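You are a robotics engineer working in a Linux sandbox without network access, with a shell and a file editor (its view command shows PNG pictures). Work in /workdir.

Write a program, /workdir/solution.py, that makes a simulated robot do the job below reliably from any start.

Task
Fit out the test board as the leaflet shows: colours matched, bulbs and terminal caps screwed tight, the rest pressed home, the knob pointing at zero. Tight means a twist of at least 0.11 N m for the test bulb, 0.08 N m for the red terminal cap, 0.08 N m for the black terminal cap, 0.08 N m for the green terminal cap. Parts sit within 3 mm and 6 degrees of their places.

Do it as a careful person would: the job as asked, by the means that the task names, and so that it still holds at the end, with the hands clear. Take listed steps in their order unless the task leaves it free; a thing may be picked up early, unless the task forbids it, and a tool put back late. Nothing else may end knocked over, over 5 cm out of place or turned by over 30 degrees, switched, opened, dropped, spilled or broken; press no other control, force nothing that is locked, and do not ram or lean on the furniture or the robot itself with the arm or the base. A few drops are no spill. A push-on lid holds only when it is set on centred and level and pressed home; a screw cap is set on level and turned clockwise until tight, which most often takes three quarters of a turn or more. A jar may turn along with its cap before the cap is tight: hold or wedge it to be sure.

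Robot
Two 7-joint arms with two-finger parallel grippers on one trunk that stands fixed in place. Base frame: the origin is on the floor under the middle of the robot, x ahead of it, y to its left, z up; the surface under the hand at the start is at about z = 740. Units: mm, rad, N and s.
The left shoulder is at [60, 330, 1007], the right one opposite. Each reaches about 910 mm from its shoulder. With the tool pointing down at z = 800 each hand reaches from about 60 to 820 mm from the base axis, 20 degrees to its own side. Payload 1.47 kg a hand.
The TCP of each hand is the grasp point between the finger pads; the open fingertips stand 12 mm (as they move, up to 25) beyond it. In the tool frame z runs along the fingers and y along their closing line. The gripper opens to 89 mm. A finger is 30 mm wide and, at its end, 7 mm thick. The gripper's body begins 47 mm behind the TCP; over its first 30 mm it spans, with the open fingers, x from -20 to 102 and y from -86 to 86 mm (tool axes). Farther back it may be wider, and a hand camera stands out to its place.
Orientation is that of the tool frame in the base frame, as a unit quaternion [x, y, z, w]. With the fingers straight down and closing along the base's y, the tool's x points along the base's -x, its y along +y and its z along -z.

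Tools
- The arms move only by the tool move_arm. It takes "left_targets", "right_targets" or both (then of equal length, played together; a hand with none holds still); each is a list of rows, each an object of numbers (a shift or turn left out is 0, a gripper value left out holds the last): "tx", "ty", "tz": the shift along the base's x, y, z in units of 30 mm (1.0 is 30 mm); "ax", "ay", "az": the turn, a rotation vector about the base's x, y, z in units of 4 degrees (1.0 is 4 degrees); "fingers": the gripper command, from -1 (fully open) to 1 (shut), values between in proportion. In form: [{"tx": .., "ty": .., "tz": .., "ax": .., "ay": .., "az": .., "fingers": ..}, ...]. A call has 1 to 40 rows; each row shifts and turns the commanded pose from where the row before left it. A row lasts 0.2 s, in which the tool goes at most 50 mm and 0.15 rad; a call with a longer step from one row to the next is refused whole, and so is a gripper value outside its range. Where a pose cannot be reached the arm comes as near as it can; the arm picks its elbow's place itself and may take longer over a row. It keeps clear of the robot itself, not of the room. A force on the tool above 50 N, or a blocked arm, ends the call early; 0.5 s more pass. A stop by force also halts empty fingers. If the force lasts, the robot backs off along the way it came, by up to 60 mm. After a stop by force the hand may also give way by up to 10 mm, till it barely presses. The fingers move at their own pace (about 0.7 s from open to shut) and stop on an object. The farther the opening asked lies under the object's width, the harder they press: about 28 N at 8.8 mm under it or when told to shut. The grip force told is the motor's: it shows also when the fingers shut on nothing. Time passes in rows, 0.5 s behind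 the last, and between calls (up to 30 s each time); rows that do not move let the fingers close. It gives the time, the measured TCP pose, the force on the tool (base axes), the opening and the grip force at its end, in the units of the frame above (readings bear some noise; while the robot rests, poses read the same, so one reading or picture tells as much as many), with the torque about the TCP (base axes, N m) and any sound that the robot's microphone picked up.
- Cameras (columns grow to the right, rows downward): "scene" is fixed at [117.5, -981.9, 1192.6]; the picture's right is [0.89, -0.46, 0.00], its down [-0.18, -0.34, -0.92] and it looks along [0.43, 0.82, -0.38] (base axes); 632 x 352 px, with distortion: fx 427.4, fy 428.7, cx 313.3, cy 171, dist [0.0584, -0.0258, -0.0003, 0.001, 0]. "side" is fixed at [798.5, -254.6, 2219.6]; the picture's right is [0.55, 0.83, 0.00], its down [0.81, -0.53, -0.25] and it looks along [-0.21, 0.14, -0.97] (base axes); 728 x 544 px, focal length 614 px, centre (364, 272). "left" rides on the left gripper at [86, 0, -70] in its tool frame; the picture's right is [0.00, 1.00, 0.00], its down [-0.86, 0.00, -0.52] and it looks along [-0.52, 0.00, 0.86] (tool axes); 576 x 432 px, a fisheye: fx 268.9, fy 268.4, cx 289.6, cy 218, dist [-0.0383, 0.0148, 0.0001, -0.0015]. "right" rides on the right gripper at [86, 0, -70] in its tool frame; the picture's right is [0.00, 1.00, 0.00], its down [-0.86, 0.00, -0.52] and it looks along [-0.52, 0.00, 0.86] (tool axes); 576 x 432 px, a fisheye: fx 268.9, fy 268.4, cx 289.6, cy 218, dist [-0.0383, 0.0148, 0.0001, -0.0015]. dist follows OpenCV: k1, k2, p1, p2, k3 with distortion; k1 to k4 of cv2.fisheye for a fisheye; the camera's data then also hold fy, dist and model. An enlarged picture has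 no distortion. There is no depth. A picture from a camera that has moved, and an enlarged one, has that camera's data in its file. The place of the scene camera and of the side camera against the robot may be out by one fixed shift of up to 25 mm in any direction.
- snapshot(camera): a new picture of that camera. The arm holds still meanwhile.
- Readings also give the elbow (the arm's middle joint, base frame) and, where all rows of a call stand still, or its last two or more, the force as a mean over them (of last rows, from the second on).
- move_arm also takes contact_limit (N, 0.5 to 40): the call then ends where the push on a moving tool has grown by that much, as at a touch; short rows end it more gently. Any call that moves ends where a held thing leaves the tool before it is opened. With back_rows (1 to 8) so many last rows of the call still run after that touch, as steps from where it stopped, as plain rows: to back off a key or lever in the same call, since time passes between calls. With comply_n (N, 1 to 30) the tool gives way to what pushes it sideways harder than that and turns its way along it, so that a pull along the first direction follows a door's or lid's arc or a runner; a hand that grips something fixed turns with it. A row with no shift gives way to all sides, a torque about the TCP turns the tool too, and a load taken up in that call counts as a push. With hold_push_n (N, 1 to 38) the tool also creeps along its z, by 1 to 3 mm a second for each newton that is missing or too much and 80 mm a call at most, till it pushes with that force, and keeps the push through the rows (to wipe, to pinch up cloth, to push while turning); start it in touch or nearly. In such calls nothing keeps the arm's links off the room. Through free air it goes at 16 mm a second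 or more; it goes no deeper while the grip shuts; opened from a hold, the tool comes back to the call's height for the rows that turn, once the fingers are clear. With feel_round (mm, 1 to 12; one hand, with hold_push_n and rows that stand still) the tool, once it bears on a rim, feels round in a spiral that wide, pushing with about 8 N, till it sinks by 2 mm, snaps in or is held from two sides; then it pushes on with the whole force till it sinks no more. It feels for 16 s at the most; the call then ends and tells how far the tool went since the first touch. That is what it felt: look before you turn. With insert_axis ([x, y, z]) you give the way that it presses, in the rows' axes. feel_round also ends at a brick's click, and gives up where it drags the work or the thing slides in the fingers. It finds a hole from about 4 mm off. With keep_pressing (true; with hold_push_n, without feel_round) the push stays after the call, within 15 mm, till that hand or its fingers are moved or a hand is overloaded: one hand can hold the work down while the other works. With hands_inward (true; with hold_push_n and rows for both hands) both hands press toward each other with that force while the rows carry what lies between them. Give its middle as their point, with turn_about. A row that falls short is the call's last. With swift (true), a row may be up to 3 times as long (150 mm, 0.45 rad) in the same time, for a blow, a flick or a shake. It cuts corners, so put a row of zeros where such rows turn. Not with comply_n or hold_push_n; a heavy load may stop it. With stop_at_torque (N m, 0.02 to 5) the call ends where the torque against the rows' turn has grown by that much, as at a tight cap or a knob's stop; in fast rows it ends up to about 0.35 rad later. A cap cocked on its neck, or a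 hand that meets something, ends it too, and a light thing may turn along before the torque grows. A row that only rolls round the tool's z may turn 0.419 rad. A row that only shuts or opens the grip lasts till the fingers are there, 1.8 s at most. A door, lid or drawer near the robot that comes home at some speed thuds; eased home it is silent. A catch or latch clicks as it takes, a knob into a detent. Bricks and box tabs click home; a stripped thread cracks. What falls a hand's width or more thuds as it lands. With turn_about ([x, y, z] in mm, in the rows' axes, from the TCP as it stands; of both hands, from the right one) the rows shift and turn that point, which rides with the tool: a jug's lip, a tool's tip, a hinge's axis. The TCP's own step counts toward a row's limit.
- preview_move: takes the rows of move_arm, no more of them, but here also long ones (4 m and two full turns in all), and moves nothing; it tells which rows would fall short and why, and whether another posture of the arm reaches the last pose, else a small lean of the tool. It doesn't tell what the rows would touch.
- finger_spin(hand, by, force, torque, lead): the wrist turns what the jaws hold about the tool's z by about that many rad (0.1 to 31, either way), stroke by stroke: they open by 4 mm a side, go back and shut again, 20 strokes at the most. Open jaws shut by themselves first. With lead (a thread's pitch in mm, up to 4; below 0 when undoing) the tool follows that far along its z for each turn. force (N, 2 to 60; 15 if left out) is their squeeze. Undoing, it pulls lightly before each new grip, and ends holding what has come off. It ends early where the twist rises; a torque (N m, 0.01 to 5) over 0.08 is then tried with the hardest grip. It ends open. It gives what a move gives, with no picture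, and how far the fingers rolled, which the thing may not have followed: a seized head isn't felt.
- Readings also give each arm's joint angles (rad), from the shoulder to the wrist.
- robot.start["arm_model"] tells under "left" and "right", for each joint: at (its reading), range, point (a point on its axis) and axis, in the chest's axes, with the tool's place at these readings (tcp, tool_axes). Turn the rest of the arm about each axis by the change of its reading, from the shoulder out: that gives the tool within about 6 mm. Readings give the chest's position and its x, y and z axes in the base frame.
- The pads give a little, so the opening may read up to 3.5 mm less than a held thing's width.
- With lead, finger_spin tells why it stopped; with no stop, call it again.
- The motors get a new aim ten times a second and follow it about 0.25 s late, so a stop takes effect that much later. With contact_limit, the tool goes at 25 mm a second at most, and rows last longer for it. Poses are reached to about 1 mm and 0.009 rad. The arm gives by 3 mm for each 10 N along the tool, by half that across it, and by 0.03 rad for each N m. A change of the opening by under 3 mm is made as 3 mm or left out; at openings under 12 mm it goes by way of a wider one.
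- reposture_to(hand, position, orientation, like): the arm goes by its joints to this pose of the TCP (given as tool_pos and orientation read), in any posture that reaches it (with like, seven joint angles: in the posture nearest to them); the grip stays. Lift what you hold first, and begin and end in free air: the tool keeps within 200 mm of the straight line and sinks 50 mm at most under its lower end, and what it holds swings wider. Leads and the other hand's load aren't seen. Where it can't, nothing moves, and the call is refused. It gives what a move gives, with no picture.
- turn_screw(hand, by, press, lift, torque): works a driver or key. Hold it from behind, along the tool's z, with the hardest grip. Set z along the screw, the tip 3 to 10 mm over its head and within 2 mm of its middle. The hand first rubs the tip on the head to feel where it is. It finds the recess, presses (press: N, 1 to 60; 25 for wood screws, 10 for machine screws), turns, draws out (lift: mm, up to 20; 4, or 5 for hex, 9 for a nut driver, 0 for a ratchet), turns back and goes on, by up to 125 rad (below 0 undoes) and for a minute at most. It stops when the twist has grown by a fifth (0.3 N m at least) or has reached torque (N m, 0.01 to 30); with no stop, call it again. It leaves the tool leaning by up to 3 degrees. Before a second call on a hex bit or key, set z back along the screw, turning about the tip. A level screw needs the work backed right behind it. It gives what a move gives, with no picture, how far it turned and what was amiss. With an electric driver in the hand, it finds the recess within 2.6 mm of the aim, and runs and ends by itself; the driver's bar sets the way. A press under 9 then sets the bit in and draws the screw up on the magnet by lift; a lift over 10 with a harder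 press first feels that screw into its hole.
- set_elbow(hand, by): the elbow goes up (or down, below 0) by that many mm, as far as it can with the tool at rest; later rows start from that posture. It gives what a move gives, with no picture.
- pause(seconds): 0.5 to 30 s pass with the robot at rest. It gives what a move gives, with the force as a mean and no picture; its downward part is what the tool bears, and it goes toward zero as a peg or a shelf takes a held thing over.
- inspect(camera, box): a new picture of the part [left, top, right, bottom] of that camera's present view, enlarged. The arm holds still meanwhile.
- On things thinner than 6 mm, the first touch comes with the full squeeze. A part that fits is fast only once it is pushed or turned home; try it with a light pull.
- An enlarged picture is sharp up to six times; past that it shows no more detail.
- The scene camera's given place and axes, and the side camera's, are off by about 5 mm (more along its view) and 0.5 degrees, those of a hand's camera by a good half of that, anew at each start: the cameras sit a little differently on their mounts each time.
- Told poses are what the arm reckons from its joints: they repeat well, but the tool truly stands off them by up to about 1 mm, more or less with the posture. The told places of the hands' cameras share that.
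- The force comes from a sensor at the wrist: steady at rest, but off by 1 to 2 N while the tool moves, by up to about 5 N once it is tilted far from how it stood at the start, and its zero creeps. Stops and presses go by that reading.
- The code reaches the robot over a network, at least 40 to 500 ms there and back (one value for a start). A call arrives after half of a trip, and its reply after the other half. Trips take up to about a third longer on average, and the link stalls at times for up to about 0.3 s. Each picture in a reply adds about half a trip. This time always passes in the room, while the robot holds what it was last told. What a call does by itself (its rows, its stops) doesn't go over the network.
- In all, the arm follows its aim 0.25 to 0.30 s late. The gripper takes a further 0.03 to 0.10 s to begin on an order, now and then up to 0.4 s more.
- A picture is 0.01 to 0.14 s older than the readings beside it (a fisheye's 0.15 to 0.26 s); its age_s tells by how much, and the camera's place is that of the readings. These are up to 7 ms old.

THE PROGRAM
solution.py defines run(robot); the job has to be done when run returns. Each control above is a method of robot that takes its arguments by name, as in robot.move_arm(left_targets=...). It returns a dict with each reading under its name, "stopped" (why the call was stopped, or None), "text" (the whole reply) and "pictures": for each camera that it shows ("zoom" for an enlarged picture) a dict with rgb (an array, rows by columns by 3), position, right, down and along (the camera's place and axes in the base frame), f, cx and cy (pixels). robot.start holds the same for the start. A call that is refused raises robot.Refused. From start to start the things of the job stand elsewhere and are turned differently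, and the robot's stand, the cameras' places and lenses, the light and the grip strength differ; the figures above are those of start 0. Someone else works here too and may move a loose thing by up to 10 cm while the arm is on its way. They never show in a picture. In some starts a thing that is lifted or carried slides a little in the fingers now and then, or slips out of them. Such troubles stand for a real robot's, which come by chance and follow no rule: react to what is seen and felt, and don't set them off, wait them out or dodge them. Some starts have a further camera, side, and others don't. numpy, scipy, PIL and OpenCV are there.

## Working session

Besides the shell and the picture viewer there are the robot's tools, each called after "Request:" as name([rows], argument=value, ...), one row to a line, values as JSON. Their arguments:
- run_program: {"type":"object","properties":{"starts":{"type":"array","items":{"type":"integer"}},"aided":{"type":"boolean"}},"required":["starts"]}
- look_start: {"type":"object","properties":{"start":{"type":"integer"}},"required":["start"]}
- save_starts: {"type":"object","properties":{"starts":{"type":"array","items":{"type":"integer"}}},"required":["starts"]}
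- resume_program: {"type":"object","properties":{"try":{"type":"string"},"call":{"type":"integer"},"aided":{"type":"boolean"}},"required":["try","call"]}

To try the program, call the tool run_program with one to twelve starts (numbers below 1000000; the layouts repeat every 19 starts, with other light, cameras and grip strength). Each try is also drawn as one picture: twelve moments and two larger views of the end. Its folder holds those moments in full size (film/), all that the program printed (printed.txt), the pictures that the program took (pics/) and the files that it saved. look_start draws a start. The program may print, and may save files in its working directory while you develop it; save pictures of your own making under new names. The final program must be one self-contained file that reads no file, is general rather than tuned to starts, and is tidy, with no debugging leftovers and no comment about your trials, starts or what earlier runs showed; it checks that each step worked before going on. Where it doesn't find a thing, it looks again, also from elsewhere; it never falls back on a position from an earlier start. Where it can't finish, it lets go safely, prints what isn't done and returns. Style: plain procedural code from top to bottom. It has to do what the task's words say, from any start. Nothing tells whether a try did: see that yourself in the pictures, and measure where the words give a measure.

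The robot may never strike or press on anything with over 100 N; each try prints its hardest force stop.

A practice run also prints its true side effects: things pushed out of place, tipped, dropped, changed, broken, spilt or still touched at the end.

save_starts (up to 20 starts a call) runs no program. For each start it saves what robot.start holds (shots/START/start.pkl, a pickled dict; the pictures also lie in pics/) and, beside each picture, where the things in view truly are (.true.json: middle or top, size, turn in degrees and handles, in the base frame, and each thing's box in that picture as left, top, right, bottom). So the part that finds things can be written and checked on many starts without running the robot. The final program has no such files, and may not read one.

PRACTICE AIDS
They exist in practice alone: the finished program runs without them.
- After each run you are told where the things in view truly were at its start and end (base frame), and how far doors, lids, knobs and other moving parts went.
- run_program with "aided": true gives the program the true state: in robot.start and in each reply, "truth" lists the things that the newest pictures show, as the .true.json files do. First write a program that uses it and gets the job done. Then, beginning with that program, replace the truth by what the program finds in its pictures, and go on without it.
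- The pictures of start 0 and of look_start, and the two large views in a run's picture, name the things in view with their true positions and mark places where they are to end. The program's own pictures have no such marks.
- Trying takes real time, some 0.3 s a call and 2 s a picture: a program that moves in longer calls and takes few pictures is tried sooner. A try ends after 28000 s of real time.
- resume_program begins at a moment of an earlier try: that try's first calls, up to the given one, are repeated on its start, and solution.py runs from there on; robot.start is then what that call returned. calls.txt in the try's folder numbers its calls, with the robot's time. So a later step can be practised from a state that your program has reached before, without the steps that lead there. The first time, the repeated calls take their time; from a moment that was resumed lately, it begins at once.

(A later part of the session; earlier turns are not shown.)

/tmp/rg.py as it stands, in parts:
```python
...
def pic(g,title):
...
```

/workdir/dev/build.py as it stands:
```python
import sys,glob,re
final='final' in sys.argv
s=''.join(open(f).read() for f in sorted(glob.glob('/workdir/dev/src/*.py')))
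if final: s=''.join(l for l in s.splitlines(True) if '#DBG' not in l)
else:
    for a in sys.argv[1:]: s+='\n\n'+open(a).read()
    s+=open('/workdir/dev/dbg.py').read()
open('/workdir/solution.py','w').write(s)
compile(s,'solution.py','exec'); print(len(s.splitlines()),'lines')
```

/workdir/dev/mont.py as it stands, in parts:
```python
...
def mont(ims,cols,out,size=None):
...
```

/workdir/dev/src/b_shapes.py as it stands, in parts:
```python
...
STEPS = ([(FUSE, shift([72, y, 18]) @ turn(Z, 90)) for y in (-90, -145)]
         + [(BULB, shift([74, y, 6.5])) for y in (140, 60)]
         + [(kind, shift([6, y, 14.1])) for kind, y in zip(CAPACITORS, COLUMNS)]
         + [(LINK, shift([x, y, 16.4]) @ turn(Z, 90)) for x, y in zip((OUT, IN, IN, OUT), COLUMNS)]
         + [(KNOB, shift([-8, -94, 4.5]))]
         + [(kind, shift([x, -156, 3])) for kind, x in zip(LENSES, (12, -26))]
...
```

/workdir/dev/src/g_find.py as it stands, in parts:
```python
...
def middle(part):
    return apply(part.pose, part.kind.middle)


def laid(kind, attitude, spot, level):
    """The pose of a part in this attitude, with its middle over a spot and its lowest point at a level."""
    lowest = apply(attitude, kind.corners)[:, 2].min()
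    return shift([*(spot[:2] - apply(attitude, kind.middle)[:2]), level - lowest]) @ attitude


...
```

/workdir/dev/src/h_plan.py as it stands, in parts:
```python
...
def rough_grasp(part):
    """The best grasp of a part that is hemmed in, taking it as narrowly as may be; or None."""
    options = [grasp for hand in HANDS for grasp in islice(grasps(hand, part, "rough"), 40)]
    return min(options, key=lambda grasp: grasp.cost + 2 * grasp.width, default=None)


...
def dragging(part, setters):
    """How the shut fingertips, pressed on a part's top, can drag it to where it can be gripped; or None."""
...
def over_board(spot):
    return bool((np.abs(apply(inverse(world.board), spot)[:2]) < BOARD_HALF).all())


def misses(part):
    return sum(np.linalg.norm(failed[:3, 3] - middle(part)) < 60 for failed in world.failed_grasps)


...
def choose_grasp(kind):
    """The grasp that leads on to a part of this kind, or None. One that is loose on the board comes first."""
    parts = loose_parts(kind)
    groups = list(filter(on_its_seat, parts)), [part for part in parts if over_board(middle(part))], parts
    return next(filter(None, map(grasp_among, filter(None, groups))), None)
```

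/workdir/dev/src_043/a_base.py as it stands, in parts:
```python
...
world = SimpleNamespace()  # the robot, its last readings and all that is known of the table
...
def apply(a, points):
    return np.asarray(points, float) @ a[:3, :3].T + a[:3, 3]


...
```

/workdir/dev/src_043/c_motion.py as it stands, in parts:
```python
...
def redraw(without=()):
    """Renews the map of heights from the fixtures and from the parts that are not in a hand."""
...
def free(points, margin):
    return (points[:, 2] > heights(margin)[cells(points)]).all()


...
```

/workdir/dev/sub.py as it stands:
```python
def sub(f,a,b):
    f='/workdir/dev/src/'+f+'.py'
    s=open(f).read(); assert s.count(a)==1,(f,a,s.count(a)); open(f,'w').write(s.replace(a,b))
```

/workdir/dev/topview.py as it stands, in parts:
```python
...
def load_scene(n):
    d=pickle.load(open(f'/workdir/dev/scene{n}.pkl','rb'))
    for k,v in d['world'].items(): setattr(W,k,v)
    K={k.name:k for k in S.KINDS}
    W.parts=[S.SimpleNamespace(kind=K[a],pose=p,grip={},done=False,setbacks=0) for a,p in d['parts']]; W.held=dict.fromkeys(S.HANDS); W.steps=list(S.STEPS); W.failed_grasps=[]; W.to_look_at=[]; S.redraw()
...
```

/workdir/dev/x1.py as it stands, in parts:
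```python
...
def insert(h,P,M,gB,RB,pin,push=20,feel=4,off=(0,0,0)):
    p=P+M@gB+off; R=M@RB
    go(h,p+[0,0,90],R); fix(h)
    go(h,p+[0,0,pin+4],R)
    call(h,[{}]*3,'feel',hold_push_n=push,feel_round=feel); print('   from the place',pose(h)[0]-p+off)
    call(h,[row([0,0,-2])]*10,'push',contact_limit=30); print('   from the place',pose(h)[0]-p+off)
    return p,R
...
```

```bash
cd /workdir; cat dev/src/i_work.py
```

```text
# ---------------------------------------------------------------- keeping track of the parts

def missing_kinds():
    return [kind for kind in KINDS
            for _ in range(sum(k is kind for k, _ in STEPS) - sum(part.kind is kind for part in world.parts))]


def forget(part):
    world.parts = [other for other in world.parts if other is not part]
    world.held = {hand: None if held is part else held for hand, held in world.held.items()}
    redraw()


def lose(part, spot, why):
    """Gives up what is known of a part; the surroundings of the spot will be looked at next."""
    forget(part)
    world.to_look_at.append(np.r_[spot[:2], world.table])
    raise Setback("the " + part.kind.name + " " + why)


def take_stock(views):
    """Brings the list of loose parts up to date with new views."""
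    views = [view for view in views if view is not None]
    for part in loose_parts():
        showing = views_of([view for view in views if shows(view, middle(part), part.kind.radius)], middle(part), 0)
        if len(showing) > 1:
            place, fit = settle(part, showing)
            log("  stock", part.kind.name, middle(part), part.fit, fit, apart(place, part.pose))  #DBG
            if fit < 0.7 * min(part.fit, 1) or np.linalg.norm(apply(place, part.kind.middle) - middle(part)) > 5:
                forget(part)
    world.parts += detect(views, missing_kinds(), world.parts)
    redraw()


def look_round(spot, hands=HANDS):
    """Looks at a spot from three sides; again more aslant, where less gleams, if a part is still missing."""
    for slant in (0.25, 0.75):
        take_stock([look(spot, 190, 330, slant * side - Z, hands) for side in (Y, -Y, -X)])
        if not missing_kinds():
            return


def survey_again():
    world.survey_due, views = False, survey()
    map_fixtures(views)
    take_stock(views)


# ---------------------------------------------------------------- picking up and laying down

def withdraw(hand, vector):
    """Moves a hand straight out of a tight spot. After a push the arm may need to be told twice."""
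    goal = shift(vector) @ tool(hand)
    if straight(hand, goal, 15) is None and not close(tool(hand), goal, 4, 5):
        straight(hand, goal, 15)


def shuts_on(hand, width, askew=False):
    """Shuts the fingers. Gives whether they hold something of this width, or less if it was askew between them."""
    return (8 if askew else width - 4.5) < set_fingers(hand, 0) < width + 2.5


def take(hand, part, own, grip_pose, use):
    """Notes that a hand, meant to be at grip_pose, has shut on a part whose pose was own; the pads centre it."""
    off = apply(inverse(tool(hand)), grip_pose[:3, 3]) * [1, 0, 1]
    part.grip[hand] = shift(off) @ inverse(grip_pose) @ own
    part.pose, part.use, part.width = None, use, opening(hand)
    world.held[hand] = part
    redraw()


def check_held(hand):
    part = world.held[hand]
    if opening(hand) < min(part.width - 6, 5):
        lose(part, tool(hand)[:3, 3], "slipped out of the fingers")


def along_pads(grip, measured, pivot, ball):
    """Of a measured change of grip, only what the pads allow: a slide, a swivel, and for a ball a tilt toward them."""
    slide = (apply(measured @ inverse(grip), pivot) - pivot) * [1, 0, 1]
    return small_move(np.r_[pivot + slide, np.degrees(twist(grip, measured)) * [ball, 1, 0]]) @ shift(-pivot) @ grip


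def centre_view(view, kind, own, axes):
    """Shifts a view's camera along the closing line, the y of the axes, till it shows a part between the pads."""
    seen = refine(kind, own, [(view, np.eye(4))], axes, (2, 1.5, 2.5, 0.7, 3, 0.7))[0]
    view.told = shift((apply(own, kind.middle) - apply(seen, kind.middle)) @ axes[:3, 1] * axes[:3, 1]) @ view.told


def check_grip(hand, cameras):
    """Measures how a part sits in a hand with the cameras of these hands. One alone only tells of a clear slide."""
    part, place, both = world.held[hand], tool(hand), len(cameras) > 1
    kind, grip, ball = part.kind, part.grip[hand], part.kind is BULB and part.use == "axial"
    views = [photo(camera, apply(place @ grip, kind.middle), kind.radius + 12) for camera in cameras]
    check_held(hand)
    points, sights = apply(grip, kind.points), [(view, place) for view in views]
    pinched = points[(np.abs(points[:, 0]) < 15) & (points[:, 2] < tip(part.width))]
    pivot = apply(grip, BULB.waists[0] * Z) if ball else pinched.mean(0) if len(pinched) else tip(part.width) * Z
    downward = unit(-place[2, :3] * [1, 0, 1] + 0.01 * Z)
    axes = frame(np.cross(Y, downward), downward, pivot * [1, 0, 1])
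    for view in views if both else ():
        centre_view(view, kind, place @ grip, place @ axes)
    measured, fit = refine(kind, grip, sights, axes, (2 if both else 0.4, 0.5, 2.5, 0.7, 3, 0.7))
    if fit < 0.9:
        wider = refine(kind, grip, sights, axes, (5 if both else 1, 0.5, 6, 1 + 7 * ball, 12, 1 + 7 * ball))
        measured, fit = wider if wider[1] > fit + 0.08 else (measured, fit)
    if not both:
        measured = along_pads(grip, measured, axes[:3, 3], ball)
    elif kind.family == "capacitor":
        doubt = 7 if part.use == "axial" and part.shown else np.inf
        measured = inverse(place) @ find_pins(kind, place @ measured, views, doubt)
    if kind.family in ("cap", "knob"):
        measured = inverse(place) @ find_bore(kind, place @ measured, views)
    change = apply(measured, kind.bottom * Z) - apply(grip, kind.bottom * Z)
    slid = np.linalg.norm(change) > 2 or measured[:3, 2] @ grip[:3, 2] < np.cos(np.radians(6))
    log("  grip", kind.name, hand, len(cameras), "fit", fit, "foot moved", change, "turned", np.degrees(twist(grip, measured)), "SLID" * bool(slid))  #DBG
    event("grip", kind=kind.name, views=[v.number for v in views], before=tool(hand) @ grip, pose=tool(hand) @ measured, fit=fit)  #DBG
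    clear = fit > (0.42 if kind is BULB else 0.5) and part.use != "rough"
    if clear and (both or slid):
        part.grip[hand] = measured
    if both and not clear or part.grip[hand][:3, 2] @ grip[:3, 2] < np.cos(np.radians(35)):
        part.use = "carry" if clear else "rough"
        raise Setback("the " + kind.name + " is not held as it should be")
    if kind is KNOB and part.use == "axial":
        part.grip[hand] = inverse(place) @ aim_pointer(place @ part.grip[hand], views[0])


def recognise(part, view):
    """Checks in a close view that a part lies where it was, and corrects its pose."""
    place, fit = examine(part, [view])
    log("  hover", part.kind.name, "fit", part.fit, fit, "moved", apply(place, part.kind.middle) - middle(part), np.degrees(twist(part.pose, place)))  #DBG
    event("hover", kind=part.kind.name, views=[view.number], before=part.pose, pose=place, fit=fit)  #DBG
    if fit < 0.55:
        lose(part, middle(part), "is not where it was")
    part.pose = place


def on_its_pins(part):
    return part.kind.family == "capacitor" and part.pose[2, 2] > 0.7 and not on_board(part.pose[:3, 3])


def in_a_rack(part):
    return on_its_pins(part) and bool(world.racks) and part.pose[2, 3] > world.table + 13


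def work_loose(hand, gap):
    """Rocks a gripped part under a pull, leaning it to and fro. Gives whether it comes free.

    The fingers creep up the part, so they grip afresh now and then, too quickly for it to sink back.
    """
    unladen, ahead = force_on(hand)[2], tool(hand)[:3, 0]
    rocking = np.outer([1, 0, 0, -1, -1, 0, 0, 1] * 3, 12 * tool(hand)[:3, 1])
    for _ in range(6):
        if nudge(hand, 5 * Z, 5 * Z, *rocking) or nudge(hand, 14 * ahead, *rocking) or nudge(hand, 4 * Z - 10 * ahead):
            return False
        log("  rocked", tool(hand)[:3, 3], force_on(hand), tool(OTHER[hand])[:3, 3], force_on(OTHER[hand]))  #DBG
        if force_on(hand)[2] > unladen - 2:
            return True
        nudge(hand, *[-2 * Z - 0.8 * ahead] * 5)
        set_fingers(hand, gap)
        if nudge(hand, -4 * Z) or not shuts_on(hand, world.held[hand].width):
            return False
    return False


def pick_up(grasp, stuck=False):
    """Grips a part and lifts it. Gives whether it came; one that stays stuck is let go again."""
    part, hand, planned = grasp.part, grasp.hand, squared(grasp.part)
    log("PICK", part.kind.name, hand, grasp.use, middle(part), "cost", float(grasp.cost), "z", (planned @ grasp.tool)[:3, 2], "w", float(grasp.width), float(grasp.gap))  #DBG
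    redraw()
    travel(hand, planned @ grasp.tool @ shift(-STANDOFF * Z), grasp.gap)
    recognise(part, photo(hand, middle(part), part.kind.radius + 20))
    place = part.pose @ facing(part.kind, part.pose, planned[:3, 0]) @ grasp.tool
    redraw([part])
    room = finger_room(place, grasp.width)
    if not close(place, planned @ grasp.tool, *((1.5, 2.5) if room is None else (15, 15))):
        raise Setback("the " + part.kind.name + " has to be taken otherwise")
    gap = grasp.gap if room is None else room[1]
    if abs(gap - opening(hand)) > 2:
        set_fingers(hand, gap)
    unladen, own, spot, part.shown = force_on(hand)[2], part.pose, middle(part), False
    if approach(hand, place, place[:3, 2]) < 2.5 and shuts_on(hand, grasp.width, grasp.use == "rough"):
        take(hand, part, own, place, grasp.use)
        if stuck and not work_loose(hand, gap):
            let_go(hand, gap, own)
            withdraw(hand, STANDOFF * Z)
            return False
        withdraw(hand, 60 * Z)
        check_held(hand)
        if force_on(hand)[2] > unladen - 6 and tool(hand)[2, 3] > place[2, 3] + 40:
            return True
        approach(hand, place, -Z)
    world.failed_grasps.append(place)
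    set_fingers(hand, gap)
    withdraw(hand, -STANDOFF * place[:3, 2])
    lose(part, spot, "could not be picked up")


def fresh_grasp(old):
    """The best grasp with which the same hand can pull at a part, after a new look at it."""
    look_round(middle(old.part), [old.hand])
    for part in filter(in_a_rack, loose_parts(old.part.kind)):
        redraw([part])
        grasp = pulling_grasp(old.hand, part)
        redraw()
        if grasp is not None:
            return grasp
    raise Setback("the " + old.part.kind.name + " has to be taken otherwise")


def bear_down(hand, force):
    """Lets a hand that is in touch bear down till it reads this force."""
    inward = unit((SHOULDER[hand] - tool(hand)[:3, 3]) * [1, 1, 0])
    for _ in range(10):
        missing = min(force - force_on(hand)[2], 7)
        if missing > 1.5:
            nudge(hand, missing * (GIVE_OUT * inward - GIVE_UP * Z))


def pull_out(grasp):
    """Picks up a part that sticks in a rack while the other hand holds the rack down."""
    grasp = fresh_grasp(grasp)
    name, hand, place = grasp.part.kind.name, OTHER[grasp.hand], steadying(grasp)
    log("HOLD", None if place is None else place[:3, 2:].T, middle(grasp.part))  #DBG
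    if place is None:
        world.failed_grasps.append(squared(grasp.part) @ grasp.tool)
        raise Setback("the rack of the " + name + " cannot be held")
    travel(hand, shift(STANDOFF * Z) @ place, 0)
    unladen = force_on(hand)[2]
    try:
        approach(hand, shift(-5 * Z) @ place, -Z, slowly=9)
        for _ in range(4):
            bear_down(hand, unladen + 31)
            if not close(tool(hand), place, 25, 10):
                break
            grasp = fresh_grasp(grasp)
            if pick_up(grasp, stuck=True):
                return
        raise Setback("the " + name + " did not come free")
    finally:
        withdraw(hand, (STANDOFF + 25) * Z)


def drag(grasp):
    """Presses lightly on a part with the shut fingertips and slides it over the table."""
    part, hand = grasp.part, grasp.hand
    log("DRAG", part.kind.name, hand, middle(part), grasp.way, grasp.place[:3, 2])  #DBG
    redraw()
    travel(hand, shift(STANDOFF * Z) @ grasp.place, 0)
    if 1 < approach(hand, shift(-5 * Z) @ grasp.place, -Z, limit=3, slowly=9) < 9:
        follow(hand, between(tool(hand), shift(grasp.way) @ tool(hand), 2.5), hold_push_n=4)
    withdraw(hand, STANDOFF * Z)
    lose(part, middle(part), "had to be dragged free")


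def let_go(hand, gap, own):
    """Opens a hand; its part then has the given pose."""
    world.held[hand].pose, world.held[hand] = own, None
    set_fingers(hand, gap)
    redraw()


def put_down(hand):
    """Lays a hand's part on the bare table, where it is easy to take again."""
    part = world.held[hand]
    check_grip(hand, [hand])
    holding = part.kind, hand, part.grip[hand], part.width, tool(hand)[:3, 3]
    steady = None if part.setbacks > 4 or part.use == "rough" else better_place(*holding)
    own = any_place(*holding) if steady is None else steady
    log("PUT", part.kind.name, hand, own[:3, 3], "z", (own @ inverse(part.grip[hand]))[:3, 2])  #DBG
    doubt = 2 * part.kind.radius * (part.use == "rough")
    travel(hand, shift((55 + doubt / 2) * Z) @ own @ inverse(part.grip[hand]))
    check_grip(hand, [hand])
    lowest = apply(tool(hand) @ part.grip[hand], part.kind.corners)[:, 2].min()
    place = shift((world.table - lowest - 2) * Z) @ tool(hand)
    # A part that has swivelled in the fingers touches early, but gives way at a second touch.
    down = any(approach(hand, place, -Z, limit=4, slowly=7) < short for short in (10, 10, 10, 10 + doubt))
    check_held(hand)
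    if not down:
        withdraw(hand, 50 * Z)
        part.use = "rough"
        world.to_look_at.append(np.r_[apply(own, part.kind.middle)[:2], world.table])
        raise Setback("something is in the way of the " + part.kind.name)
    let_go(hand, part.width + 16, own)
    withdraw(hand, 20 * Z - 40 * place[:3, 2])
    if steady is None:
        lose(part, middle(part), "had to be left to find its own rest")


# ---------------------------------------------------------------- from hand to hand

MEETING = np.array([430.0, 0, 915])


def presented(giver):
    """A held part's pose in its hand, rolled so that its x points where the hand that holds it sideways is."""
    part = world.held[giver]
    return part.grip[giver] @ facing(part.kind, part.grip[giver], -Z if part.use == "side" else X)


def receiving(giver):
    """The tool pose and opening with which the other hand takes a part, clear of the giver's fingers."""
    part, own = world.held[giver], presented(giver)
    pads = apply(inverse(own), pad_points(round(part.width)))
    taken = pads[np.abs(pads[:, 0]) < 18, 2]
    if part.use != "axial":
        tips = shift(taken.max(initial=part.kind.hold - 2.5) * Z + 2.5 * Z) @ FROM_ABOVE
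    else:
        tips = shift(taken.min(initial=part.kind.shank + 2.5) * Z - 17.5 * Z) @ SIDEWAYS @ shift(4.4 * Z)
    grip, width = gripped(part.kind, tips)
    return tool(giver) @ own @ inverse(grip), width


def present(giver):
    """Brings both hands together, at right angles or face to face, and measures the grip with both cameras."""
    use = world.held[giver].use
    across = SIDE[OTHER[giver] if use == "axial" else giver] * Y
    own = frame(X + Z, -across, MEETING + 45 * Z) if use == "foot" else frame(Z + across, Z - across, MEETING)
    travel(giver, own @ inverse(presented(giver)))
    check_held(giver)
    place, width = receiving(giver)
    travel(OTHER[giver], place @ shift(-80 * Z), max(width + 18, 40))
    check_grip(giver, [giver, OTHER[giver]])
    world.held[giver].shown = True


def hand_over(giver):
    """Passes a part from a hand that holds it by the shank to one that takes it from the top, or back."""
    part, taker = world.held[giver], OTHER[giver]
    log("PASS", part.kind.name, giver, part.use)  #DBG
    present(giver)
    place, width = receiving(giver)
    own, given_width = tool(giver) @ part.grip[giver], part.width
    if width < 8 or approach(taker, place, place[:3, 2]) > 2.5 or not shuts_on(taker, width):
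        set_fingers(taker, width + 18)
        withdraw(taker, -80 * place[:3, 2])
        raise Setback("the " + part.kind.name + " could not be passed on")
    take(taker, part, own, place, "side" if part.use == "axial" else "axial")
    let_go(giver, given_width + 20, None)
    withdraw(giver, -70 * tool(giver)[:3, 2])
    check_grip(taker, [taker, giver])


# ---------------------------------------------------------------- setting parts in

PITCH = {"bulb": 3.6, "cap": 1.0}
TWIST = {"bulb": 0.15, "cap": 0.12}
LEAST_ROLL = 12.0  # rad; a thread that gets tight sooner is cocked
HEIGHT_DOUBT = 4.0  # by which a height felt with an arm may be out
PUSH = {"fuse": 24, "capacitor": 24, "link": 12, "knob": 8, "lens": 6, "bulb": 5, "cap": 5}  # with the part in the grip
GIVE_UP, GIVE_OUT = 0.85, 0.27  # mm by which an arm gives for each newton that it bears


def height_over(hand, seat):
    return (tool(hand) @ world.held[hand].grip[hand] - seat)[2, 3]


def force_on(hand):
    return np.array(world.readings[hand + "_ft_force"])


def nudge(hand, *vectors, **options):
    """Shifts a hand's aim by one step after the other. Returns why it was stopped, or None."""
    rows = [dict(zip(("tx", "ty", "tz"), (vector / 30).tolist())) for vector in vectors]
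    return call("move_arm", **{hand + "_targets": rows + [{}, {}]}, **options)["stopped"]


def snapped():
    """Whether something has snapped in, and has not popped out again."""
    return [sound for sound in world.sounds if sound in ("snap", "pop")][-1:] == ["snap"]


def sink(hand, goal, force, pinned=False):
    """Pushes a hand down step by step till it is as low as a point, bears with this force or something snaps.

    The hand keeps over the point till it first bears, and from then on gives way sideways, unless it is pinned.
    """
    zero, aim = force_on(hand), tool(hand)[:3, 3]
    inward = unit((SHOULDER[hand] - goal) * [1, 1, 0])
    push, lean, guided, world.sounds = 0 * Z, 0.0, False, []
    for _ in range(24):
        bearing, miss = pinned or push[2] > 1.5, goal - tool(hand)[:3, 3]
        guided = not pinned and (guided or bearing)
        stride = min(4 if bearing else 2.5, GIVE_UP * (force + 2 - push[2]))
        more_lean = bearing * GIVE_OUT * (push[2] + stride / GIVE_UP) - lean
        aside = more_lean * inward + (0.2 * push * bearing + 0.7 * miss * (not guided)) * [1, 1, 0]
        if nudge(hand, aside - stride * Z) if push[2] < 26 else nudge(hand, aside, hold_push_n=min(push[2] + 8, 38)):
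            return  # stopped, and so eased already
        aim, lean, push = aim + aside - stride * Z, lean + more_lean, force_on(hand) - zero
        log("     sink", float(stride), tool(hand)[:3, 3] - goal, "F", push, world.sounds)  #DBG
        if push[2] > force or tool(hand)[2, 3] < goal[2] or snapped():
            break
    nudge(hand, np.clip(tool(hand)[:3, 3] - aim, -15, 42))
    log("     eased", tool(hand)[:3, 3] - goal, "F", force_on(hand) - zero, world.sounds)  #DBG


def lead_in(hand, seat):
    """Sets a held part into its seat, feeling for the way if it must. Gives whether it sits there."""
    part = world.held[hand]
    kind, place = part.kind, seat @ inverse(part.grip[hand])
    well_in = kind.rim - (4 if kind.family in PITCH else 2.5)
    if approach(hand, shift((kind.rim + 3) * Z) @ place, -Z) > 5:
        return False
    log("  over", (tool(hand) - place)[:3, 3])  #DBG
    sink(hand, place[:3, 3] - 2.5 * Z, min(PUSH[kind.family], 12))
    if not snapped() and height_over(hand, seat) > (kind.rim - 1 if kind.family == "capacitor" else well_in):
        nudge(hand, 0 * Z, hold_push_n=10, feel_round=3 if kind.small or part.setbacks else 2, insert_axis=[0, 0, -1])
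        log("  felt", (tool(hand) - place)[:3, 3], world.sounds)  #DBG
    if not snapped() and PUSH[kind.family] > 12 and height_over(hand, seat) < kind.rim - 0.6:
        sink(hand, np.r_[tool(hand)[:2, 3], place[2, 3] - 2.5], PUSH[kind.family])
    if snapped():
        return True
    check_grip(hand, [hand])
    height, own = height_over(hand, seat), tool(hand) @ part.grip[hand]
    log("  sits", float(height), apart(tool(hand) @ part.grip[hand], shift(height * Z) @ seat))  #DBG
    return height < well_in and close(own, shift(height * Z) @ seat, 4.5, 4 if kind is KNOB else 8)


def touch_top(hand, kind, seat):
    """Feels for a part's top with the shut fingertips. Gives by how much it stands higher than when it is home."""
    on_top = frame(tool(hand)[:3, 0], -Z, seat[:3, 3] + (kind.top + tip(0) + 0.4) * Z)
    straight(hand, shift((kind.rim + 6) * Z) @ on_top, 15)
    set_fingers(hand, 0)
    approach(hand, shift(-7 * Z) @ on_top, -Z, limit=4, slowly=kind.rim + 8)
    log("  touch at", float((tool(hand) - on_top)[2, 3]), world.sounds)  #DBG
    return (tool(hand) - on_top)[2, 3]


def press_home(hand, kind, seat):
    """Presses a part home unless it has snapped in already. Gives whether it is fast, and its height."""
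    height = touch_top(hand, kind, seat)
    home = tool(hand)[:3, 3] - height * Z
    if not snapped() and height > -HEIGHT_DOUBT:
        sink(hand, home - HEIGHT_DOUBT * Z, 37.2, pinned=True)
        height = tool(hand)[2, 3] - home[2]
        if snapped() and height > HEIGHT_DOUBT:
            height = touch_top(hand, kind, seat)
    return snapped(), height


def screw_tight(hand, kind, seat):
    """Screws a part down, and off again if it seems cocked. Gives whether it is tight, and its height."""
    gap, pitch, rolled, tight = opening(hand), PITCH[kind.family], 0.0, False
    for _ in range(6):
        if not tight and rolled < 40:
            text = call("finger_spin", hand=hand, by=22, force=15, torque=TWIST[kind.family], lead=pitch)["text"]
            rolled += sum(map(float, re.findall(r"fingers rolled: (-?[\d.]+)", text)))
            tight = "rose to the torque" in text
    fast = tight and rolled > LEAST_ROLL
    if not fast:
        call("finger_spin", hand=hand, by=-min(rolled + 4, 25), force=15, torque=0.3, lead=-pitch)
        set_fingers(hand, gap)
    return fast, touch_top(hand, kind, seat)


def turn_to_zero(hand, seat):
    """Turns the knob till its pointer is seen to stand at zero. Gives whether it does."""
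    for _ in range(8):
        set_fingers(hand, 50)
        error = twist(aim_pointer(seat, photo(hand, apply(seat, KNOB.middle), KNOB.radius + 12)), seat)[2]
        log("  pointer off", float(np.degrees(error)))  #DBG
        if abs(error) < np.radians(3.5):
            return True
        place = frame(tool(hand)[:3, 0], -Z, apply(seat, (KNOB.hold + tip(32)) * Z))
        approach(hand, place, -Z)
        set_fingers(hand, 0)
        follow(hand, between(tool(hand), tool(hand) @ turn(Z, -np.degrees(error)), 5), stop_at_torque=0.2)
        set_fingers(hand, 50)
        withdraw(hand, 50 * Z)
    return False


def set_in(hand):
    """Brings a part held from the top to its seat and makes it fast there."""
    part = world.held[hand]
    kind = part.kind
    way = seating(kind, hand, part.grip[hand], part.width)
    if way is None:
        part.setbacks += 2
        raise Setback("the " + kind.name + " cannot be set in as it is held")
    seat = way[1]
    log("SET", kind.name, hand, seat[:3, 3], "cost", float(way[0]))  #DBG
    rest(OTHER[hand])
    travel(hand, shift(45 * Z) @ seat @ inverse(part.grip[hand]))
    check_grip(hand, [hand])
    room = finger_room(seat @ inverse(part.grip[hand]), part.width)
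    gap = part.width + 8 if room is None else room[1]
    if not lead_in(hand, seat):
        withdraw(hand, 45 * Z)
        part.shown = False
        raise Setback("the " + kind.name + " did not go in")
    on_axis = frame(tool(hand)[:3, 0], -Z, [*(tool(hand) @ part.grip[hand])[:2, 3], tool(hand)[2, 3]])
    let_go(hand, gap, seat)
    if kind.family in PITCH:
        straight(hand, on_axis, 3)
    fast, height = (screw_tight if kind.family in PITCH else press_home)(hand, kind, seat)
    withdraw(hand, 40 * Z)
    if height < -HEIGHT_DOUBT:
        lose(part, seat[:3, 3], "is not in its seat")
    part.done = fast and height < HEIGHT_DOUBT
    if not part.done:
        part.pose = shift(height * Z) @ seat
        part.setbacks += 1
        raise Setback("the " + kind.name + " is not fast in its seat")
    if kind is KNOB and not turn_to_zero(hand, seat):
        world.not_done.append("the knob's pointer")
    set_fingers(hand, 60)  #DBG
    view = photo(hand, middle(part), part.kind.radius + 15)  #DBG
    place, fit = refine(part.kind, seat, [(view, np.eye(4))], seat, (0.5, 0.5, 3, 1, 1, 2))  #DBG
    place = aim_pointer(place, view) if part.kind is KNOB else place  #DBG
    log("  seated", part.kind.name, fit, (place - seat)[:3, 3], np.degrees(twist(seat, place)))  #DBG
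    event("seated", kind=part.kind.name, views=[view.number], before=seat, pose=place, fit=fit)  #DBG


# ---------------------------------------------------------------- the job

def holding_hand():
    return next((hand for hand in HANDS if world.held[hand] is not None), None)


def fetch(kind):
    """Picks up a part of this kind, or clears the way for that."""
    grasp = choose_grasp(kind)
    if grasp is None:
        part = loose_parts(kind)[0]
        lose(part, middle(part), "cannot be reached")
    if in_a_rack(grasp.part):
        pull_out(grasp)
    elif grasp.use == "drag":
        drag(grasp)
    else:
        pick_up(grasp)


def advance(kind):
    """Takes the next step toward having a part of this kind in its seat. Gives whether it is there."""
    hand = holding_hand()
    if hand is not None:
        part = world.held[hand]
        check_held(hand)
        unwanted = part.kind is not kind or part.use in ("carry", "rough") or part.setbacks > 2
        if unwanted and (part.use != "axial" or part.kind.small or part.setbacks > 4):
            put_down(hand)
            part.setbacks = 0
        elif unwanted or part.use != "axial":
            hand_over(hand)
        elif not part.shown and (part.kind.family == "capacitor" or part.setbacks > 0):
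            present(hand)
        else:
            set_in(hand)
            return True
    elif world.to_look_at:
        look_round(world.to_look_at.pop())
    elif world.survey_due or not loose_parts(kind):
        survey_again()
    else:
        fetch(kind)
    return False


def make_safe():
    """Takes the next step toward laying down any capacitor that stands on its pins, where it may topple
    or work a rack out of place. Gives whether none stands."""
    standing = list(filter(on_its_pins, loose_parts()))
    if holding_hand() or world.to_look_at:
        return advance(None)
    if standing:
        world.survey_due = True
        fetch(standing[0].kind)
    return not standing


def persist(step, *arguments):
    """Takes steps toward an aim until it is reached or too much has gone wrong. Gives whether it is reached."""
    setbacks, last_survey = 0, world.surveys + 4
    for _ in range(80):
        try:
            if step(*arguments):
                return True
        except (Setback, ValueError) as setback:  # the second comes of a picture that offers nothing to fit
            print("Setback:", setback)
            log("SETBACK", setback, "" if isinstance(setback, Setback) else traceback.format_exc())  #DBG
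            setbacks += 1
            world.survey_due |= setbacks % 4 == 0
            if holding_hand():
                world.held[holding_hand()].setbacks += 1
        if setbacks > 14 or world.surveys >= last_survey:
            break
    return False


def hands_clear():
    """Lays down whatever is still held and takes both hands away from the table."""
    for hand in HANDS * 3:
        try:
            if world.held[hand] is not None:
                put_down(hand)
            rest(hand)
        except Setback as setback:
            print("Setback:", setback)
            if world.held[hand] is not None:
                world.held[hand].setbacks = 9


def run(robot):
    begin(robot)
    try:
        take_stock(get_bearings())
    except (Setback, ValueError) as setback:
        print("Nothing is done:", setback)
        return
    world.survey_due = bool(missing_kinds())
    persist(make_safe)
    while world.steps:
        if not persist(advance, world.steps[0][0]):
            world.not_done.append(world.steps[0][0].name)
        world.steps.pop(0)
    hands_clear()
    print("Not done: " + ", ".join(world.not_done) if world.not_done else "The board is fitted out.")
```

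```bash
cd /workdir; cat /tmp/rg.py; echo ------; cat /tmp/t315.py; echo -----; cat /tmp/mc.py; echo ----; cat dev/dryall.sh; cat dev/lint.py
```

```text
import sys; sys.path.insert(0,'/workdir/dev')
from topview import *
X,Y,Z=S.X,S.Y,S.Z
def pic(g,title):
    T=S.squared(g.part)@g.tool; c=S.middle(g.part); k=4; ims=[]
    for A,B in ((-Y,-X),(T[:3,1],T[:3,2]),(T[:3,0],T[:3,2])):
        im=np.full((300,300,3),255,np.uint8); px=lambda P:np.c_[(P-c)@A,(P-c)@B]*k+150
        if B[0]==-1 and A[1]==-1:
            gy,gx=np.mgrid[:300,:300]; P=c+((gx-150)[...,None]*A+(gy-150)[...,None]*B)/k; S.redraw([g.part]); H=W.heights[0][S.cells(P)]-c[2]; im[H>0]=(200,200,200)
        for s in g.part.kind.solids: cv2.fillConvexPoly(im,cv2.convexHull(px(S.apply(g.part.pose,s.points)).astype(np.int32)),(60,60,60))
        for s in S.finger_solids(round(g.gap)): cv2.polylines(im,[cv2.convexHull(px(S.apply(T,s.points)).astype(np.int32))],True,(255,0,0))
        cv2.putText(im,title+f' w{g.width:.0f} g{g.gap:.0f} {T[:3,2].round(2)}',(3,12),0,0.4,(0,0,255)); ims.append(im)
    return ims
if __name__=='__main__':
  ims=[]
  for n in (9,12,17,18):
    load_scene(n); W.parts=[p for p in W.parts if p.kind is S.LINK]; W.steps=S.STEPS[8:]
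    for p in W.parts:
        S.redraw([p]); st=S.setting_hands(S.LINK)
        if S.best_grasp(p,st) is None:
            g=S.rough_grasp(p); print(n,S.middle(p),g is not None)
            if g: ims+=pic(g,str(n))
  mont(ims,6,'pics/a.png')
------
import sys; sys.path.insert(0,'/workdir/dev')
from raw import *
run='runs/043_start315'; V=rawscene(run); S.DBG.file=open('/tmp/l.txt','w')
def short(g):
    if g is None: return 'NONE'
    if g.use=='drag': return 'drag'+str(g.way)
    T=S.squared(g.part)@g.tool
    return f"{g.hand[0]}{g.use}{g.cost:.0f}/t{np.degrees(np.arccos(min(1,-T[2,2]))):.0f}/w{g.width:.0f}/g{g.gap:.0f}"
for count in (10,11):
    W.parts=seated(count); S.redraw()
    P=S.laid(S.LINK,S.frame([0.95,0.32,0],[-0.32,0.95,0]),np.array([549.,12]),W.board[2,3])
    p=S.SimpleNamespace(kind=S.LINK,pose=P,fit=1,grip={},done=False,setbacks=0); W.parts.append(p)
    S.redraw([p]); st=S.setting_hands(S.LINK); print(st)
    for h in S.HANDS:
        for use in ('axial','side','foot','carry'):
            print(h,use,[short(g) for g in S.islice(S.grasps(h,p,use),12)])
    print(short(S.choose_grasp(S.LINK)))
-----
import sys; sys.path.insert(0,'/workdir/dev')
from topview import *
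import time, collections
X,Y,Z=S.X,S.Y,S.Z; t=S.turn
def seated(count):
    W.steps=list(S.STEPS[count:]); return [S.SimpleNamespace(kind=k,pose=W.board@s,fit=1,grip={},done=True,setbacks=0) for k,s in S.STEPS[:count]]
cases=[(10,'flat',t(Y,90)),(10,'narrow',t(X,90)),(10,'top',t(X,180)),(6,'lying',t(Y,90)),(12,'up',t(Y,0)),(12,'side',t(Y,90)),(14,'side',t(Y,90)),(14,'top',t(Y,180)),(17,'side',t(Y,90)),(17,'up',t(Y,0)),(1,'lying',t(Y,108)),(3,'lying',t(Y,79))]
n=int(sys.argv[1]); load_scene(n); N=int(sys.argv[2]); res=[]
for ci in map(int,sys.argv[3:]):
    k,name,att=cases[ci]; rng=np.random.default_rng(ci)
    kind,seat=S.STEPS[k]; C=collections.Counter(); t0=time.time(); bad=[]
    while sum(C.values())<N:
        W.parts=seated(k); S.redraw(); W.failed_grasps=[]
        xy=seat[:2,3]+rng.normal(0,45,2)
        if abs(xy[0])>105 or abs(xy[1])>175: continue
        P=S.laid(kind,t(Z,rng.uniform(0,360))@att,S.apply(W.board,np.r_[xy,0]),W.board[2,3])
        if not S.free(S.apply(P,kind.points)+0.3*Z,0): continue
        c=S.apply(P,kind.middle); P=S.shift(c)@S.small_move(rng.normal(0,[0.7,0.7,0.7,2,2,2]))@S.shift(-c)@P
        p=S.SimpleNamespace(kind=kind,pose=P,fit=1,grip={},done=False,setbacks=0); W.parts.append(p); S.redraw()
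        g=S.choose_grasp(kind); u='NONE' if g is None else g.use+('+' if getattr(g,'cost',0)>100 else '')+('~' if getattr(g,'askew',np.eye(4)).trace()<3.99 else ''); C[u]+=1
        if u in('NONE',): bad.append(xy.round().astype(int).tolist())
    print(kind.name,name,round(time.time()-t0),dict(C),bad,flush=True)
----
cd /workdir; export OMP_NUM_THREADS=1
python3 dev/dry.py 0 2 4 6 8 10 12 14 16 18 > /tmp/d1.txt 2>&1 &
python3 dev/dry.py 1 3 5 7 9 11 13 15 17 > /tmp/d2.txt 2>&1
wait; cat /tmp/d1.txt /tmp/d2.txt | uniq -c | cut -c1-160
import ast,re,builtins,collections
src=open('/workdir/solution.py').read(); tree=ast.parse(src)
loads=collections.Counter(n.id for n in ast.walk(tree) if isinstance(n,ast.Name) and isinstance(n.ctx,ast.Load))
top=[]
for n in tree.body:
    if isinstance(n,(ast.FunctionDef,ast.ClassDef)): top.append(n.name)
    elif isinstance(n,ast.Assign):
        for t in n.targets: top+= [m.id for m in ast.walk(t) if isinstance(m,ast.Name)]
    elif isinstance(n,(ast.Import,ast.ImportFrom)): top+=[(a.asname or a.name) for a in n.names]
print('unused top:',[t for t in top if not loads[t]])
print('twice:',[t for t,c in collections.Counter(top).items() if c>1])
for f in [n for n in tree.body if isinstance(n,ast.FunctionDef)]:
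    st={m.id for m in ast.walk(f) if isinstance(m,ast.Name) and isinstance(m.ctx,ast.Store)}|{a.arg for a in ast.walk(f) if isinstance(a,ast.arg)}|{m.name for m in ast.walk(f) if isinstance(m,(ast.FunctionDef,ast.ExceptHandler)) and m.name and m is not f}
    ld={m.id for m in ast.walk(f) if isinstance(m,ast.Name) and isinstance(m.ctx,ast.Load)}
    if st-ld-{'_'}: print('unused in',f.name,st-ld-{'_'})
    und=ld-st-set(top)-set(dir(builtins))
    if und: print('UNDEFINED in',f.name,und)
    sh=st&set(top)
    if sh: print('shadows in',f.name,sh)
attrs_s={n.attr for n in ast.walk(tree) if isinstance(n,ast.Attribute) and isinstance(n.ctx,ast.Store)}|{k.arg for n in ast.walk(tree) if isinstance(n,ast.Call) and getattr(n.func,'id','')=='SimpleNamespace' for k in n.keywords}
attrs_l={n.attr for n in ast.walk(tree) if isinstance(n,ast.Attribute) and isinstance(n.ctx,ast.Load)}
print('attrs never read:',attrs_s-attrs_l)
L=src.split('\n'); print(len(L),'lines; longest',max(map(len,L)),'over 120:',sum(len(l)>120 for l in L))
for i,l in enumerate(L,1):
    if re.search(r'DBG|\blog\(|event\(|truth|open\(|pickle|trial(?!s\b)|start \d|layout|traceback',l): print(i,l[:150])
```

```bash
cd /workdir; cat dev/src/b_shapes.py
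```

```text
# ---------------------------------------------------------------- shapes, made of convex solids

def solid(points, colour=None):
    """The convex hull of the points, with its planes and its edges and the two faces at each."""
    points = np.asarray(points, float)
    hull = ConvexHull(points)
    ends, faces = [], []
    for face, (corners, neighbours) in enumerate(zip(hull.simplices, hull.neighbors)):
        for k, neighbour in enumerate(neighbours):
            normals = hull.equations[[face, neighbour], :3]
            if face < neighbour and normals[0] @ normals[1] < 0.9999:
                ends.append(points[np.delete(corners, k)])
                faces.append(normals)
    return SimpleNamespace(points=points[hull.vertices], planes=np.unique(hull.equations.round(4), axis=0),
                           triangles=points[hull.simplices], ends=np.array(ends), faces=np.array(faces),
                           colour=colour)


def box(x, y, z):
    return np.array(list(product(x, y, z)), float)


def lathe(profile, y=0.0, sides=24):
    """Points of a round body about an axis along z; the profile lists radius and height."""
    return np.array([r * heading(360 * k / sides) + [0, y, z] for r, z in profile for k in range(sides)])


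def surface(solids, spacing):
    """Points all over the solids, about that far apart."""
    points = []
    for a, b, c in np.vstack([s.triangles for s in solids]):
        count = int(max(np.linalg.norm(b - a), np.linalg.norm(c - a), np.linalg.norm(c - b)) / spacing) + 2
        i, j = np.triu_indices(count)
        points.append(a + np.outer(i, b - c) / (count - 1) + np.outer(j, c - a) / (count - 1))
    points = np.vstack(points)
    return points[np.unique((points / spacing).round(), axis=0, return_index=True)[1]]


def tip(width):
    """How far the fingertips stand beyond the TCP at this opening."""
    return np.sqrt(55 ** 2 - (width / 2 - 9) ** 2) - 29.9


@lru_cache(None)
def finger_solids(width):
    inner, end = width / 2, tip(width)
    knuckle, level = 50 + 0.41 * width, -32 - 0.41 * width
    link = [(inner + 2, end - 40), (inner + 18, end - 42), (knuckle, level), (knuckle, level - 18), (15, -70)]
    finger = [box((-15, 15), (inner, inner + 7.5), (end - 40, end)),
              box((-8, 8), (inner + 7, inner + 13), (end - 42, end - 10)),
              np.array([(x, y, z) for x in (-13, 13) for y, z in link])]
    return [solid(points * [1, side, 1]) for points in finger for side in (1, -1)]


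PALM = [solid(np.vstack([box((-21, 30), (-53, 53), (-47, -75)), lathe([(42, -120), (42, -160)], sides=8)])),
        solid(box((-57, -28), (-14, 14), (-78, -122))),
        solid(np.vstack([box((70, 112), (-17, 17), (-64, -100)), box((30, 40), (-17, 17), (-110, -150))]))]

PALM_POINTS = surface(PALM, 8.0)


@lru_cache(None)
def pad_points(width):
    return surface(finger_solids(width)[:4], 2.5)


@lru_cache(None)
def hand_points(width):
    """The hand's surface in the tool frame: dense at the fingers, sparser behind them."""
    return np.vstack([pad_points(width), surface(finger_solids(width)[4:], 6.0), PALM_POINTS])


def edge_samples(solids):
    """Points about a millimetre apart on all edges, with direction, the faces beside them and their solid."""
    rows = []
    for number, body in enumerate(solids):
        for (a, b), faces in zip(body.ends, body.faces):
            length = np.linalg.norm(b - a)
            count = max(round(length), 1)
            rows += [np.r_[a + (b - a) * (k + 0.5) / count, unit(b - a), faces.ravel(), length / count, number]
                     for k in range(count)]
    rows = np.array(rows)
    return SimpleNamespace(points=rows[:, :3], along=rows[:, 3:6], faces=rows[:, 6:12].reshape(-1, 2, 3),
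                           length=rows[:, 12], solid=rows[:, 13].astype(int))


# ---------------------------------------------------------------- the parts and the board
# A part's z runs up its axis from the face that meets its seat; its pins lie along its y.

def make_kind(name, family, solids, shank, hold, rim, waists, rests=(90,)):
    """Heights on the axis: a hand that passes the part on keeps under shank, one that sets it in comes down to
    hold, one that only moves it takes a waist. At rim above its seat it may first meet it.
    The rests are the tilts of its axis at which it can stay on the table."""
    corners = np.vstack([s.points for s in solids])
    low, high = corners.min(0), corners.max(0)
    return SimpleNamespace(name=name, family=family, solids=solids, colour=solids[0].colour, corners=corners,
                           points=surface(solids, 1.8), edges=edge_samples(solids), rests=rests,
                           shank=shank, hold=hold, rim=rim, waists=waists, round=family not in ("fuse", "link"),
                           small=high[2] < 20, bottom=low[2], top=high[2], middle=(low + high) / 2,
                           radius=np.linalg.norm(corners - (low + high) / 2, axis=1).max())


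def pins(radius, length, spacing, colour):
    profile = [(0.45 * radius, -length), (radius, radius - length), (radius, 1)]
    return [solid(lathe(profile, y, 10), colour) for y in (-spacing, spacing)]


def arc(centre, radius, height, first=0, step=14):
    """The profile of a dome about a point on the axis, from that many degrees above its widest part."""
    return [(radius * np.cos(a), centre + height * np.sin(a)) for a in np.radians(np.arange(first, 90.1, step))]


def slab(x, y, z, rounding):
    """A box about the z axis with rounded edges."""
    core = box((rounding - x, x - rounding), (rounding - y, y - rounding), (z[0] + rounding, z[1] - rounding))
    ball = lathe(arc(0, rounding, rounding, -90, 30), sides=12)
    return np.unique((core[:, None] + ball).reshape(-1, 3).round(6), axis=0)


FUSE = make_kind("fuse", "fuse",
                 [solid(slab(12, 27, (0, 9), 1.8), "white"), solid(slab(7, 21, (6, 24), 3), "white")]
                 + [solid(box((-0.75, 0.75), (y - 4, y + 4), (-12, 1)), "brass") for y in (-15, 15)],
                 shank=9, hold=11, rim=12, waists=[4.5], rests=[108])
BULB = make_kind("bulb", "bulb",
                 [solid(lathe(arc(51.8, 22.7, 22.9, -42) + [(12.5, 28)]), "white"),
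                  solid(lathe([(13, 23), (14, 31)]), "white"), solid(lathe([(4, 0), (13, 4.5), (13, 24)]), "metal")],
                 shank=22, hold=44, rim=21, waists=[52, 10], rests=[79])
LINK = make_kind("link", "link", [solid(slab(6, 14.5, (0, 22), 3), "black")] + pins(2, 12, 9.5, "metal"),
                 shank=9, hold=4, rim=12, waists=[11, 6, 16])
CAPACITORS = [make_kind(colour + " capacitor", "capacitor",
                        [solid(lathe([(r - 0.5, 0), (r, 0.8), (r, top - 1.2), (r - 1.2, top)]), colour)]
                        + pins(1.5, 9, 6, "brass"), shank=top - 26, hold=top - 24, rim=9, waists=[top / 2, 9, top - 9])
              for colour, r, top in (("black", 12.5, 46), ("yellow", 13.5, 50), ("blue", 15, 52), ("red", 16, 56))]
KNOB = make_kind("knob", "knob", [solid(lathe([(16, 0), (16, 17.2), (13.8, 18.8)]), "black")],
                 shank=7, hold=4, rim=10.5, waists=[9], rests=[90, 0, 180])
LENSES = [make_kind(colour + " lens", "lens", [solid(lathe([(8.5, 0)] + arc(11.2, 8.5, 5)), colour)],
                    shank=4, hold=2.5, rim=8.3, waists=[5], rests=[90, 0, 180, 147]) for colour in ("orange", "green")]
CAPS = [make_kind(colour + " terminal cap", "cap", [solid(lathe([(9.4, 0), (9.4, 15.5), (8.6, 18)]), colour)],
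                  shank=7, hold=5, rim=11.5, waists=[9], rests=[90, 0, 180]) for colour in ("red", "black", "green")]
KINDS = [FUSE, BULB, *CAPACITORS, LINK, KNOB, *LENSES, *CAPS]

# The board's frame lies in the middle of its face, x away from the robot.
BOARD_HEIGHT = 32.0
BOARD_HALF = (114, 184)  # of its depth and of its width
COLUMNS = (148, 92, 36, -20)
OUT, IN = -77.5, -58.5  # the two places of a link

# The leaflet's steps in their order: the kind of part and its pose on the board.
STEPS = ([(FUSE, shift([72, y, 18]) @ turn(Z, 90)) for y in (-90, -145)]
         + [(BULB, shift([74, y, 6.5])) for y in (140, 60)]
         + [(kind, shift([6, y, 14.1])) for kind, y in zip(CAPACITORS, COLUMNS)]
         + [(LINK, shift([x, y, 16.4]) @ turn(Z, 90)) for x, y in zip((OUT, IN, IN, OUT), COLUMNS)]
         + [(KNOB, shift([-8, -94, 4.5]))]
         + [(kind, shift([x, -156, 3])) for kind, x in zip(LENSES, (12, -26))]
         + [(kind, shift([-74, y, 10])) for kind, y in zip(CAPS, (-72, -116, -160))])

HOLES = np.array([(x, y, 16.45) for x in (-49, -68, -87) for y in COLUMNS]
                 + [(6, y + side, 14.15) for side in (-6, 6) for y in COLUMNS])

# The radius and height of what has a part's colour at its seat.
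SEAT_MARKS = {"capacitor": [(22, 0.1)], "lens": [(13, 0.1)], "cap": [(11, 10), (3, 21.5)]}

# The board and what stands on it, each body with its colour.
BOARD_BODIES = ([("cream", box(*np.outer(BOARD_HALF, (-1, 1)), (-BOARD_HEIGHT, 0)))]
                + [(colour, box((50, 98), (-44, 4), (0, 12))) for colour in ("black", "white")]
                + [("white", box((-11, 11), (183 * side, 207 * side), (-BOARD_HEIGHT, -26))) for side in (-1, 1)]
                + [("white", box((-96, -40), (y - 9, y + 9), (0, 16))) for y in COLUMNS]
                + [("white", box((42, 102), (y - 15, y + 15), (0, 18))) for y in (-90, -145)]
                + [(colour, lathe([(radius, 0), (radius, height)], y) + x * X) for colour, x, y, radius, height in
                   [("black", 6, y, 17, 14) for y in COLUMNS]
                   + [(colour, 74, y, r, 27.5) for y in (140, 60) for colour, r in (("white", 22), ("orange", 15))]
                   + [("white", -8, -94, 4, 15), ("white", 12, -156, 6, 11.5), ("white", -26, -156, 6, 11.5)]
                   + [(kind.colour, *seat[:2, 3], *size)
                      for kind, seat in STEPS for size in SEAT_MARKS.get(kind.family, ())]])
```

```bash
cd /workdir/dev; python3 - <<'E'
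from sub import sub
sub('h_plan','''    for part in wanted:
        redraw([part])
        grasp = rough_grasp(part) if misses(part) < 3 else None
        if grasp is None:
            world.failed_grasps.clear()
            grasp = dragging(part, setters)
        if grasp is not None:
            return grasp
    return None
''','''    return next(filter(None, (last_resort(part, setters) for part in wanted)), None)
''')
sub('h_plan','''def grasp_among(wanted):
    """The grasp with which to go on: of one of these parts if that goes well, else of one that is in its way.

    Failing that, a rough grasp; failing that too, or after several missed grips, a way to drag the part free.
    """
''','''def last_resort(part, setters):
    """A way to drag a part free that is hemmed in, or a rough grasp, which comes first on the board; or None."""
    redraw([part])
    rough = rough_grasp(part) if misses(part) < 3 else None
    if rough is not None and over_board(middle(part)):
        return rough
    world.failed_grasps.clear()
    return dragging(part, setters) or rough


def grasp_among(wanted):
    """The grasp with which to go on: of one of these parts if that goes well, else of one that is in its way."""
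''')
E
cd ..; python3 dev/build.py; export OMP_NUM_THREADS=1; time python3 /tmp/t315.py; cat > /tmp/t315p.py <<'E'
import sys; sys.path.insert(0,'/workdir/dev'); sys.path.insert(0,'/tmp')
from rg import *
def seated(count):
    W.steps=list(S.STEPS[count:]); return [S.SimpleNamespace(kind=k,pose=W.board@s,fit=1,grip={},done=True,setbacks=0) for k,s in S.STEPS[:count]]
t=S.turn
load_scene(11); ims=[]
for ci,(k,name,att) in enumerate([(10,'flat',t(Y,90)),(10,'narrow',t(X,90)),(17,'side',t(Y,90)),(14,'side',t(Y,90))]):
    rng=np.random.default_rng(ci); kind,seat=S.STEPS[k]; n=0; tries=0
    while n<2 and tries<40:
        W.parts=seated(k); S.redraw(); W.failed_grasps=[]
        xy=seat[:2,3]+rng.normal(0,45,2)
        if abs(xy[0])>105 or abs(xy[1])>175: continue
        P=S.laid(kind,t(Z,rng.uniform(0,360))@att,S.apply(W.board,np.r_[xy,0]),W.board[2,3])
        if not S.free(S.apply(P,kind.points)+0.3*Z,0): continue
        tries+=1
        p=S.SimpleNamespace(kind=kind,pose=P,fit=1,grip={},done=False,setbacks=0); W.parts.append(p); S.redraw()
        g=S.choose_grasp(kind)
        if g is not None and g.use=='rough': ims+=pic(g,name); n+=1
    print(name,tries,n,flush=True)
mont(ims,6,'pics/a.png')
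E
time python3 /tmp/t315p.py
```

```text
2445 lines
true_up True
{'left': np.float64(0.20073067018536167), 'right': np.float64(0.18011408313056032)}
left axial []
left side []
left foot []
left carry []
right axial []
right side []
right foot []
right carry []
lrough20/t0/w20/g34
{'left': np.float64(0.18118568990118133), 'right': np.float64(0.1910671928006112)}
left axial []
left side []
left foot []
left carry []
right axial []
right side []
right foot []
right carry []
lrough18/t0/w22/g36
flat 16 2
narrow 7 2
side 12 2
side 14 2
real	0m28.038s
user	0m26.110s
sys	0m0.852s

real	2m48.783s
user	2m44.178s
sys	0m0.349s
```

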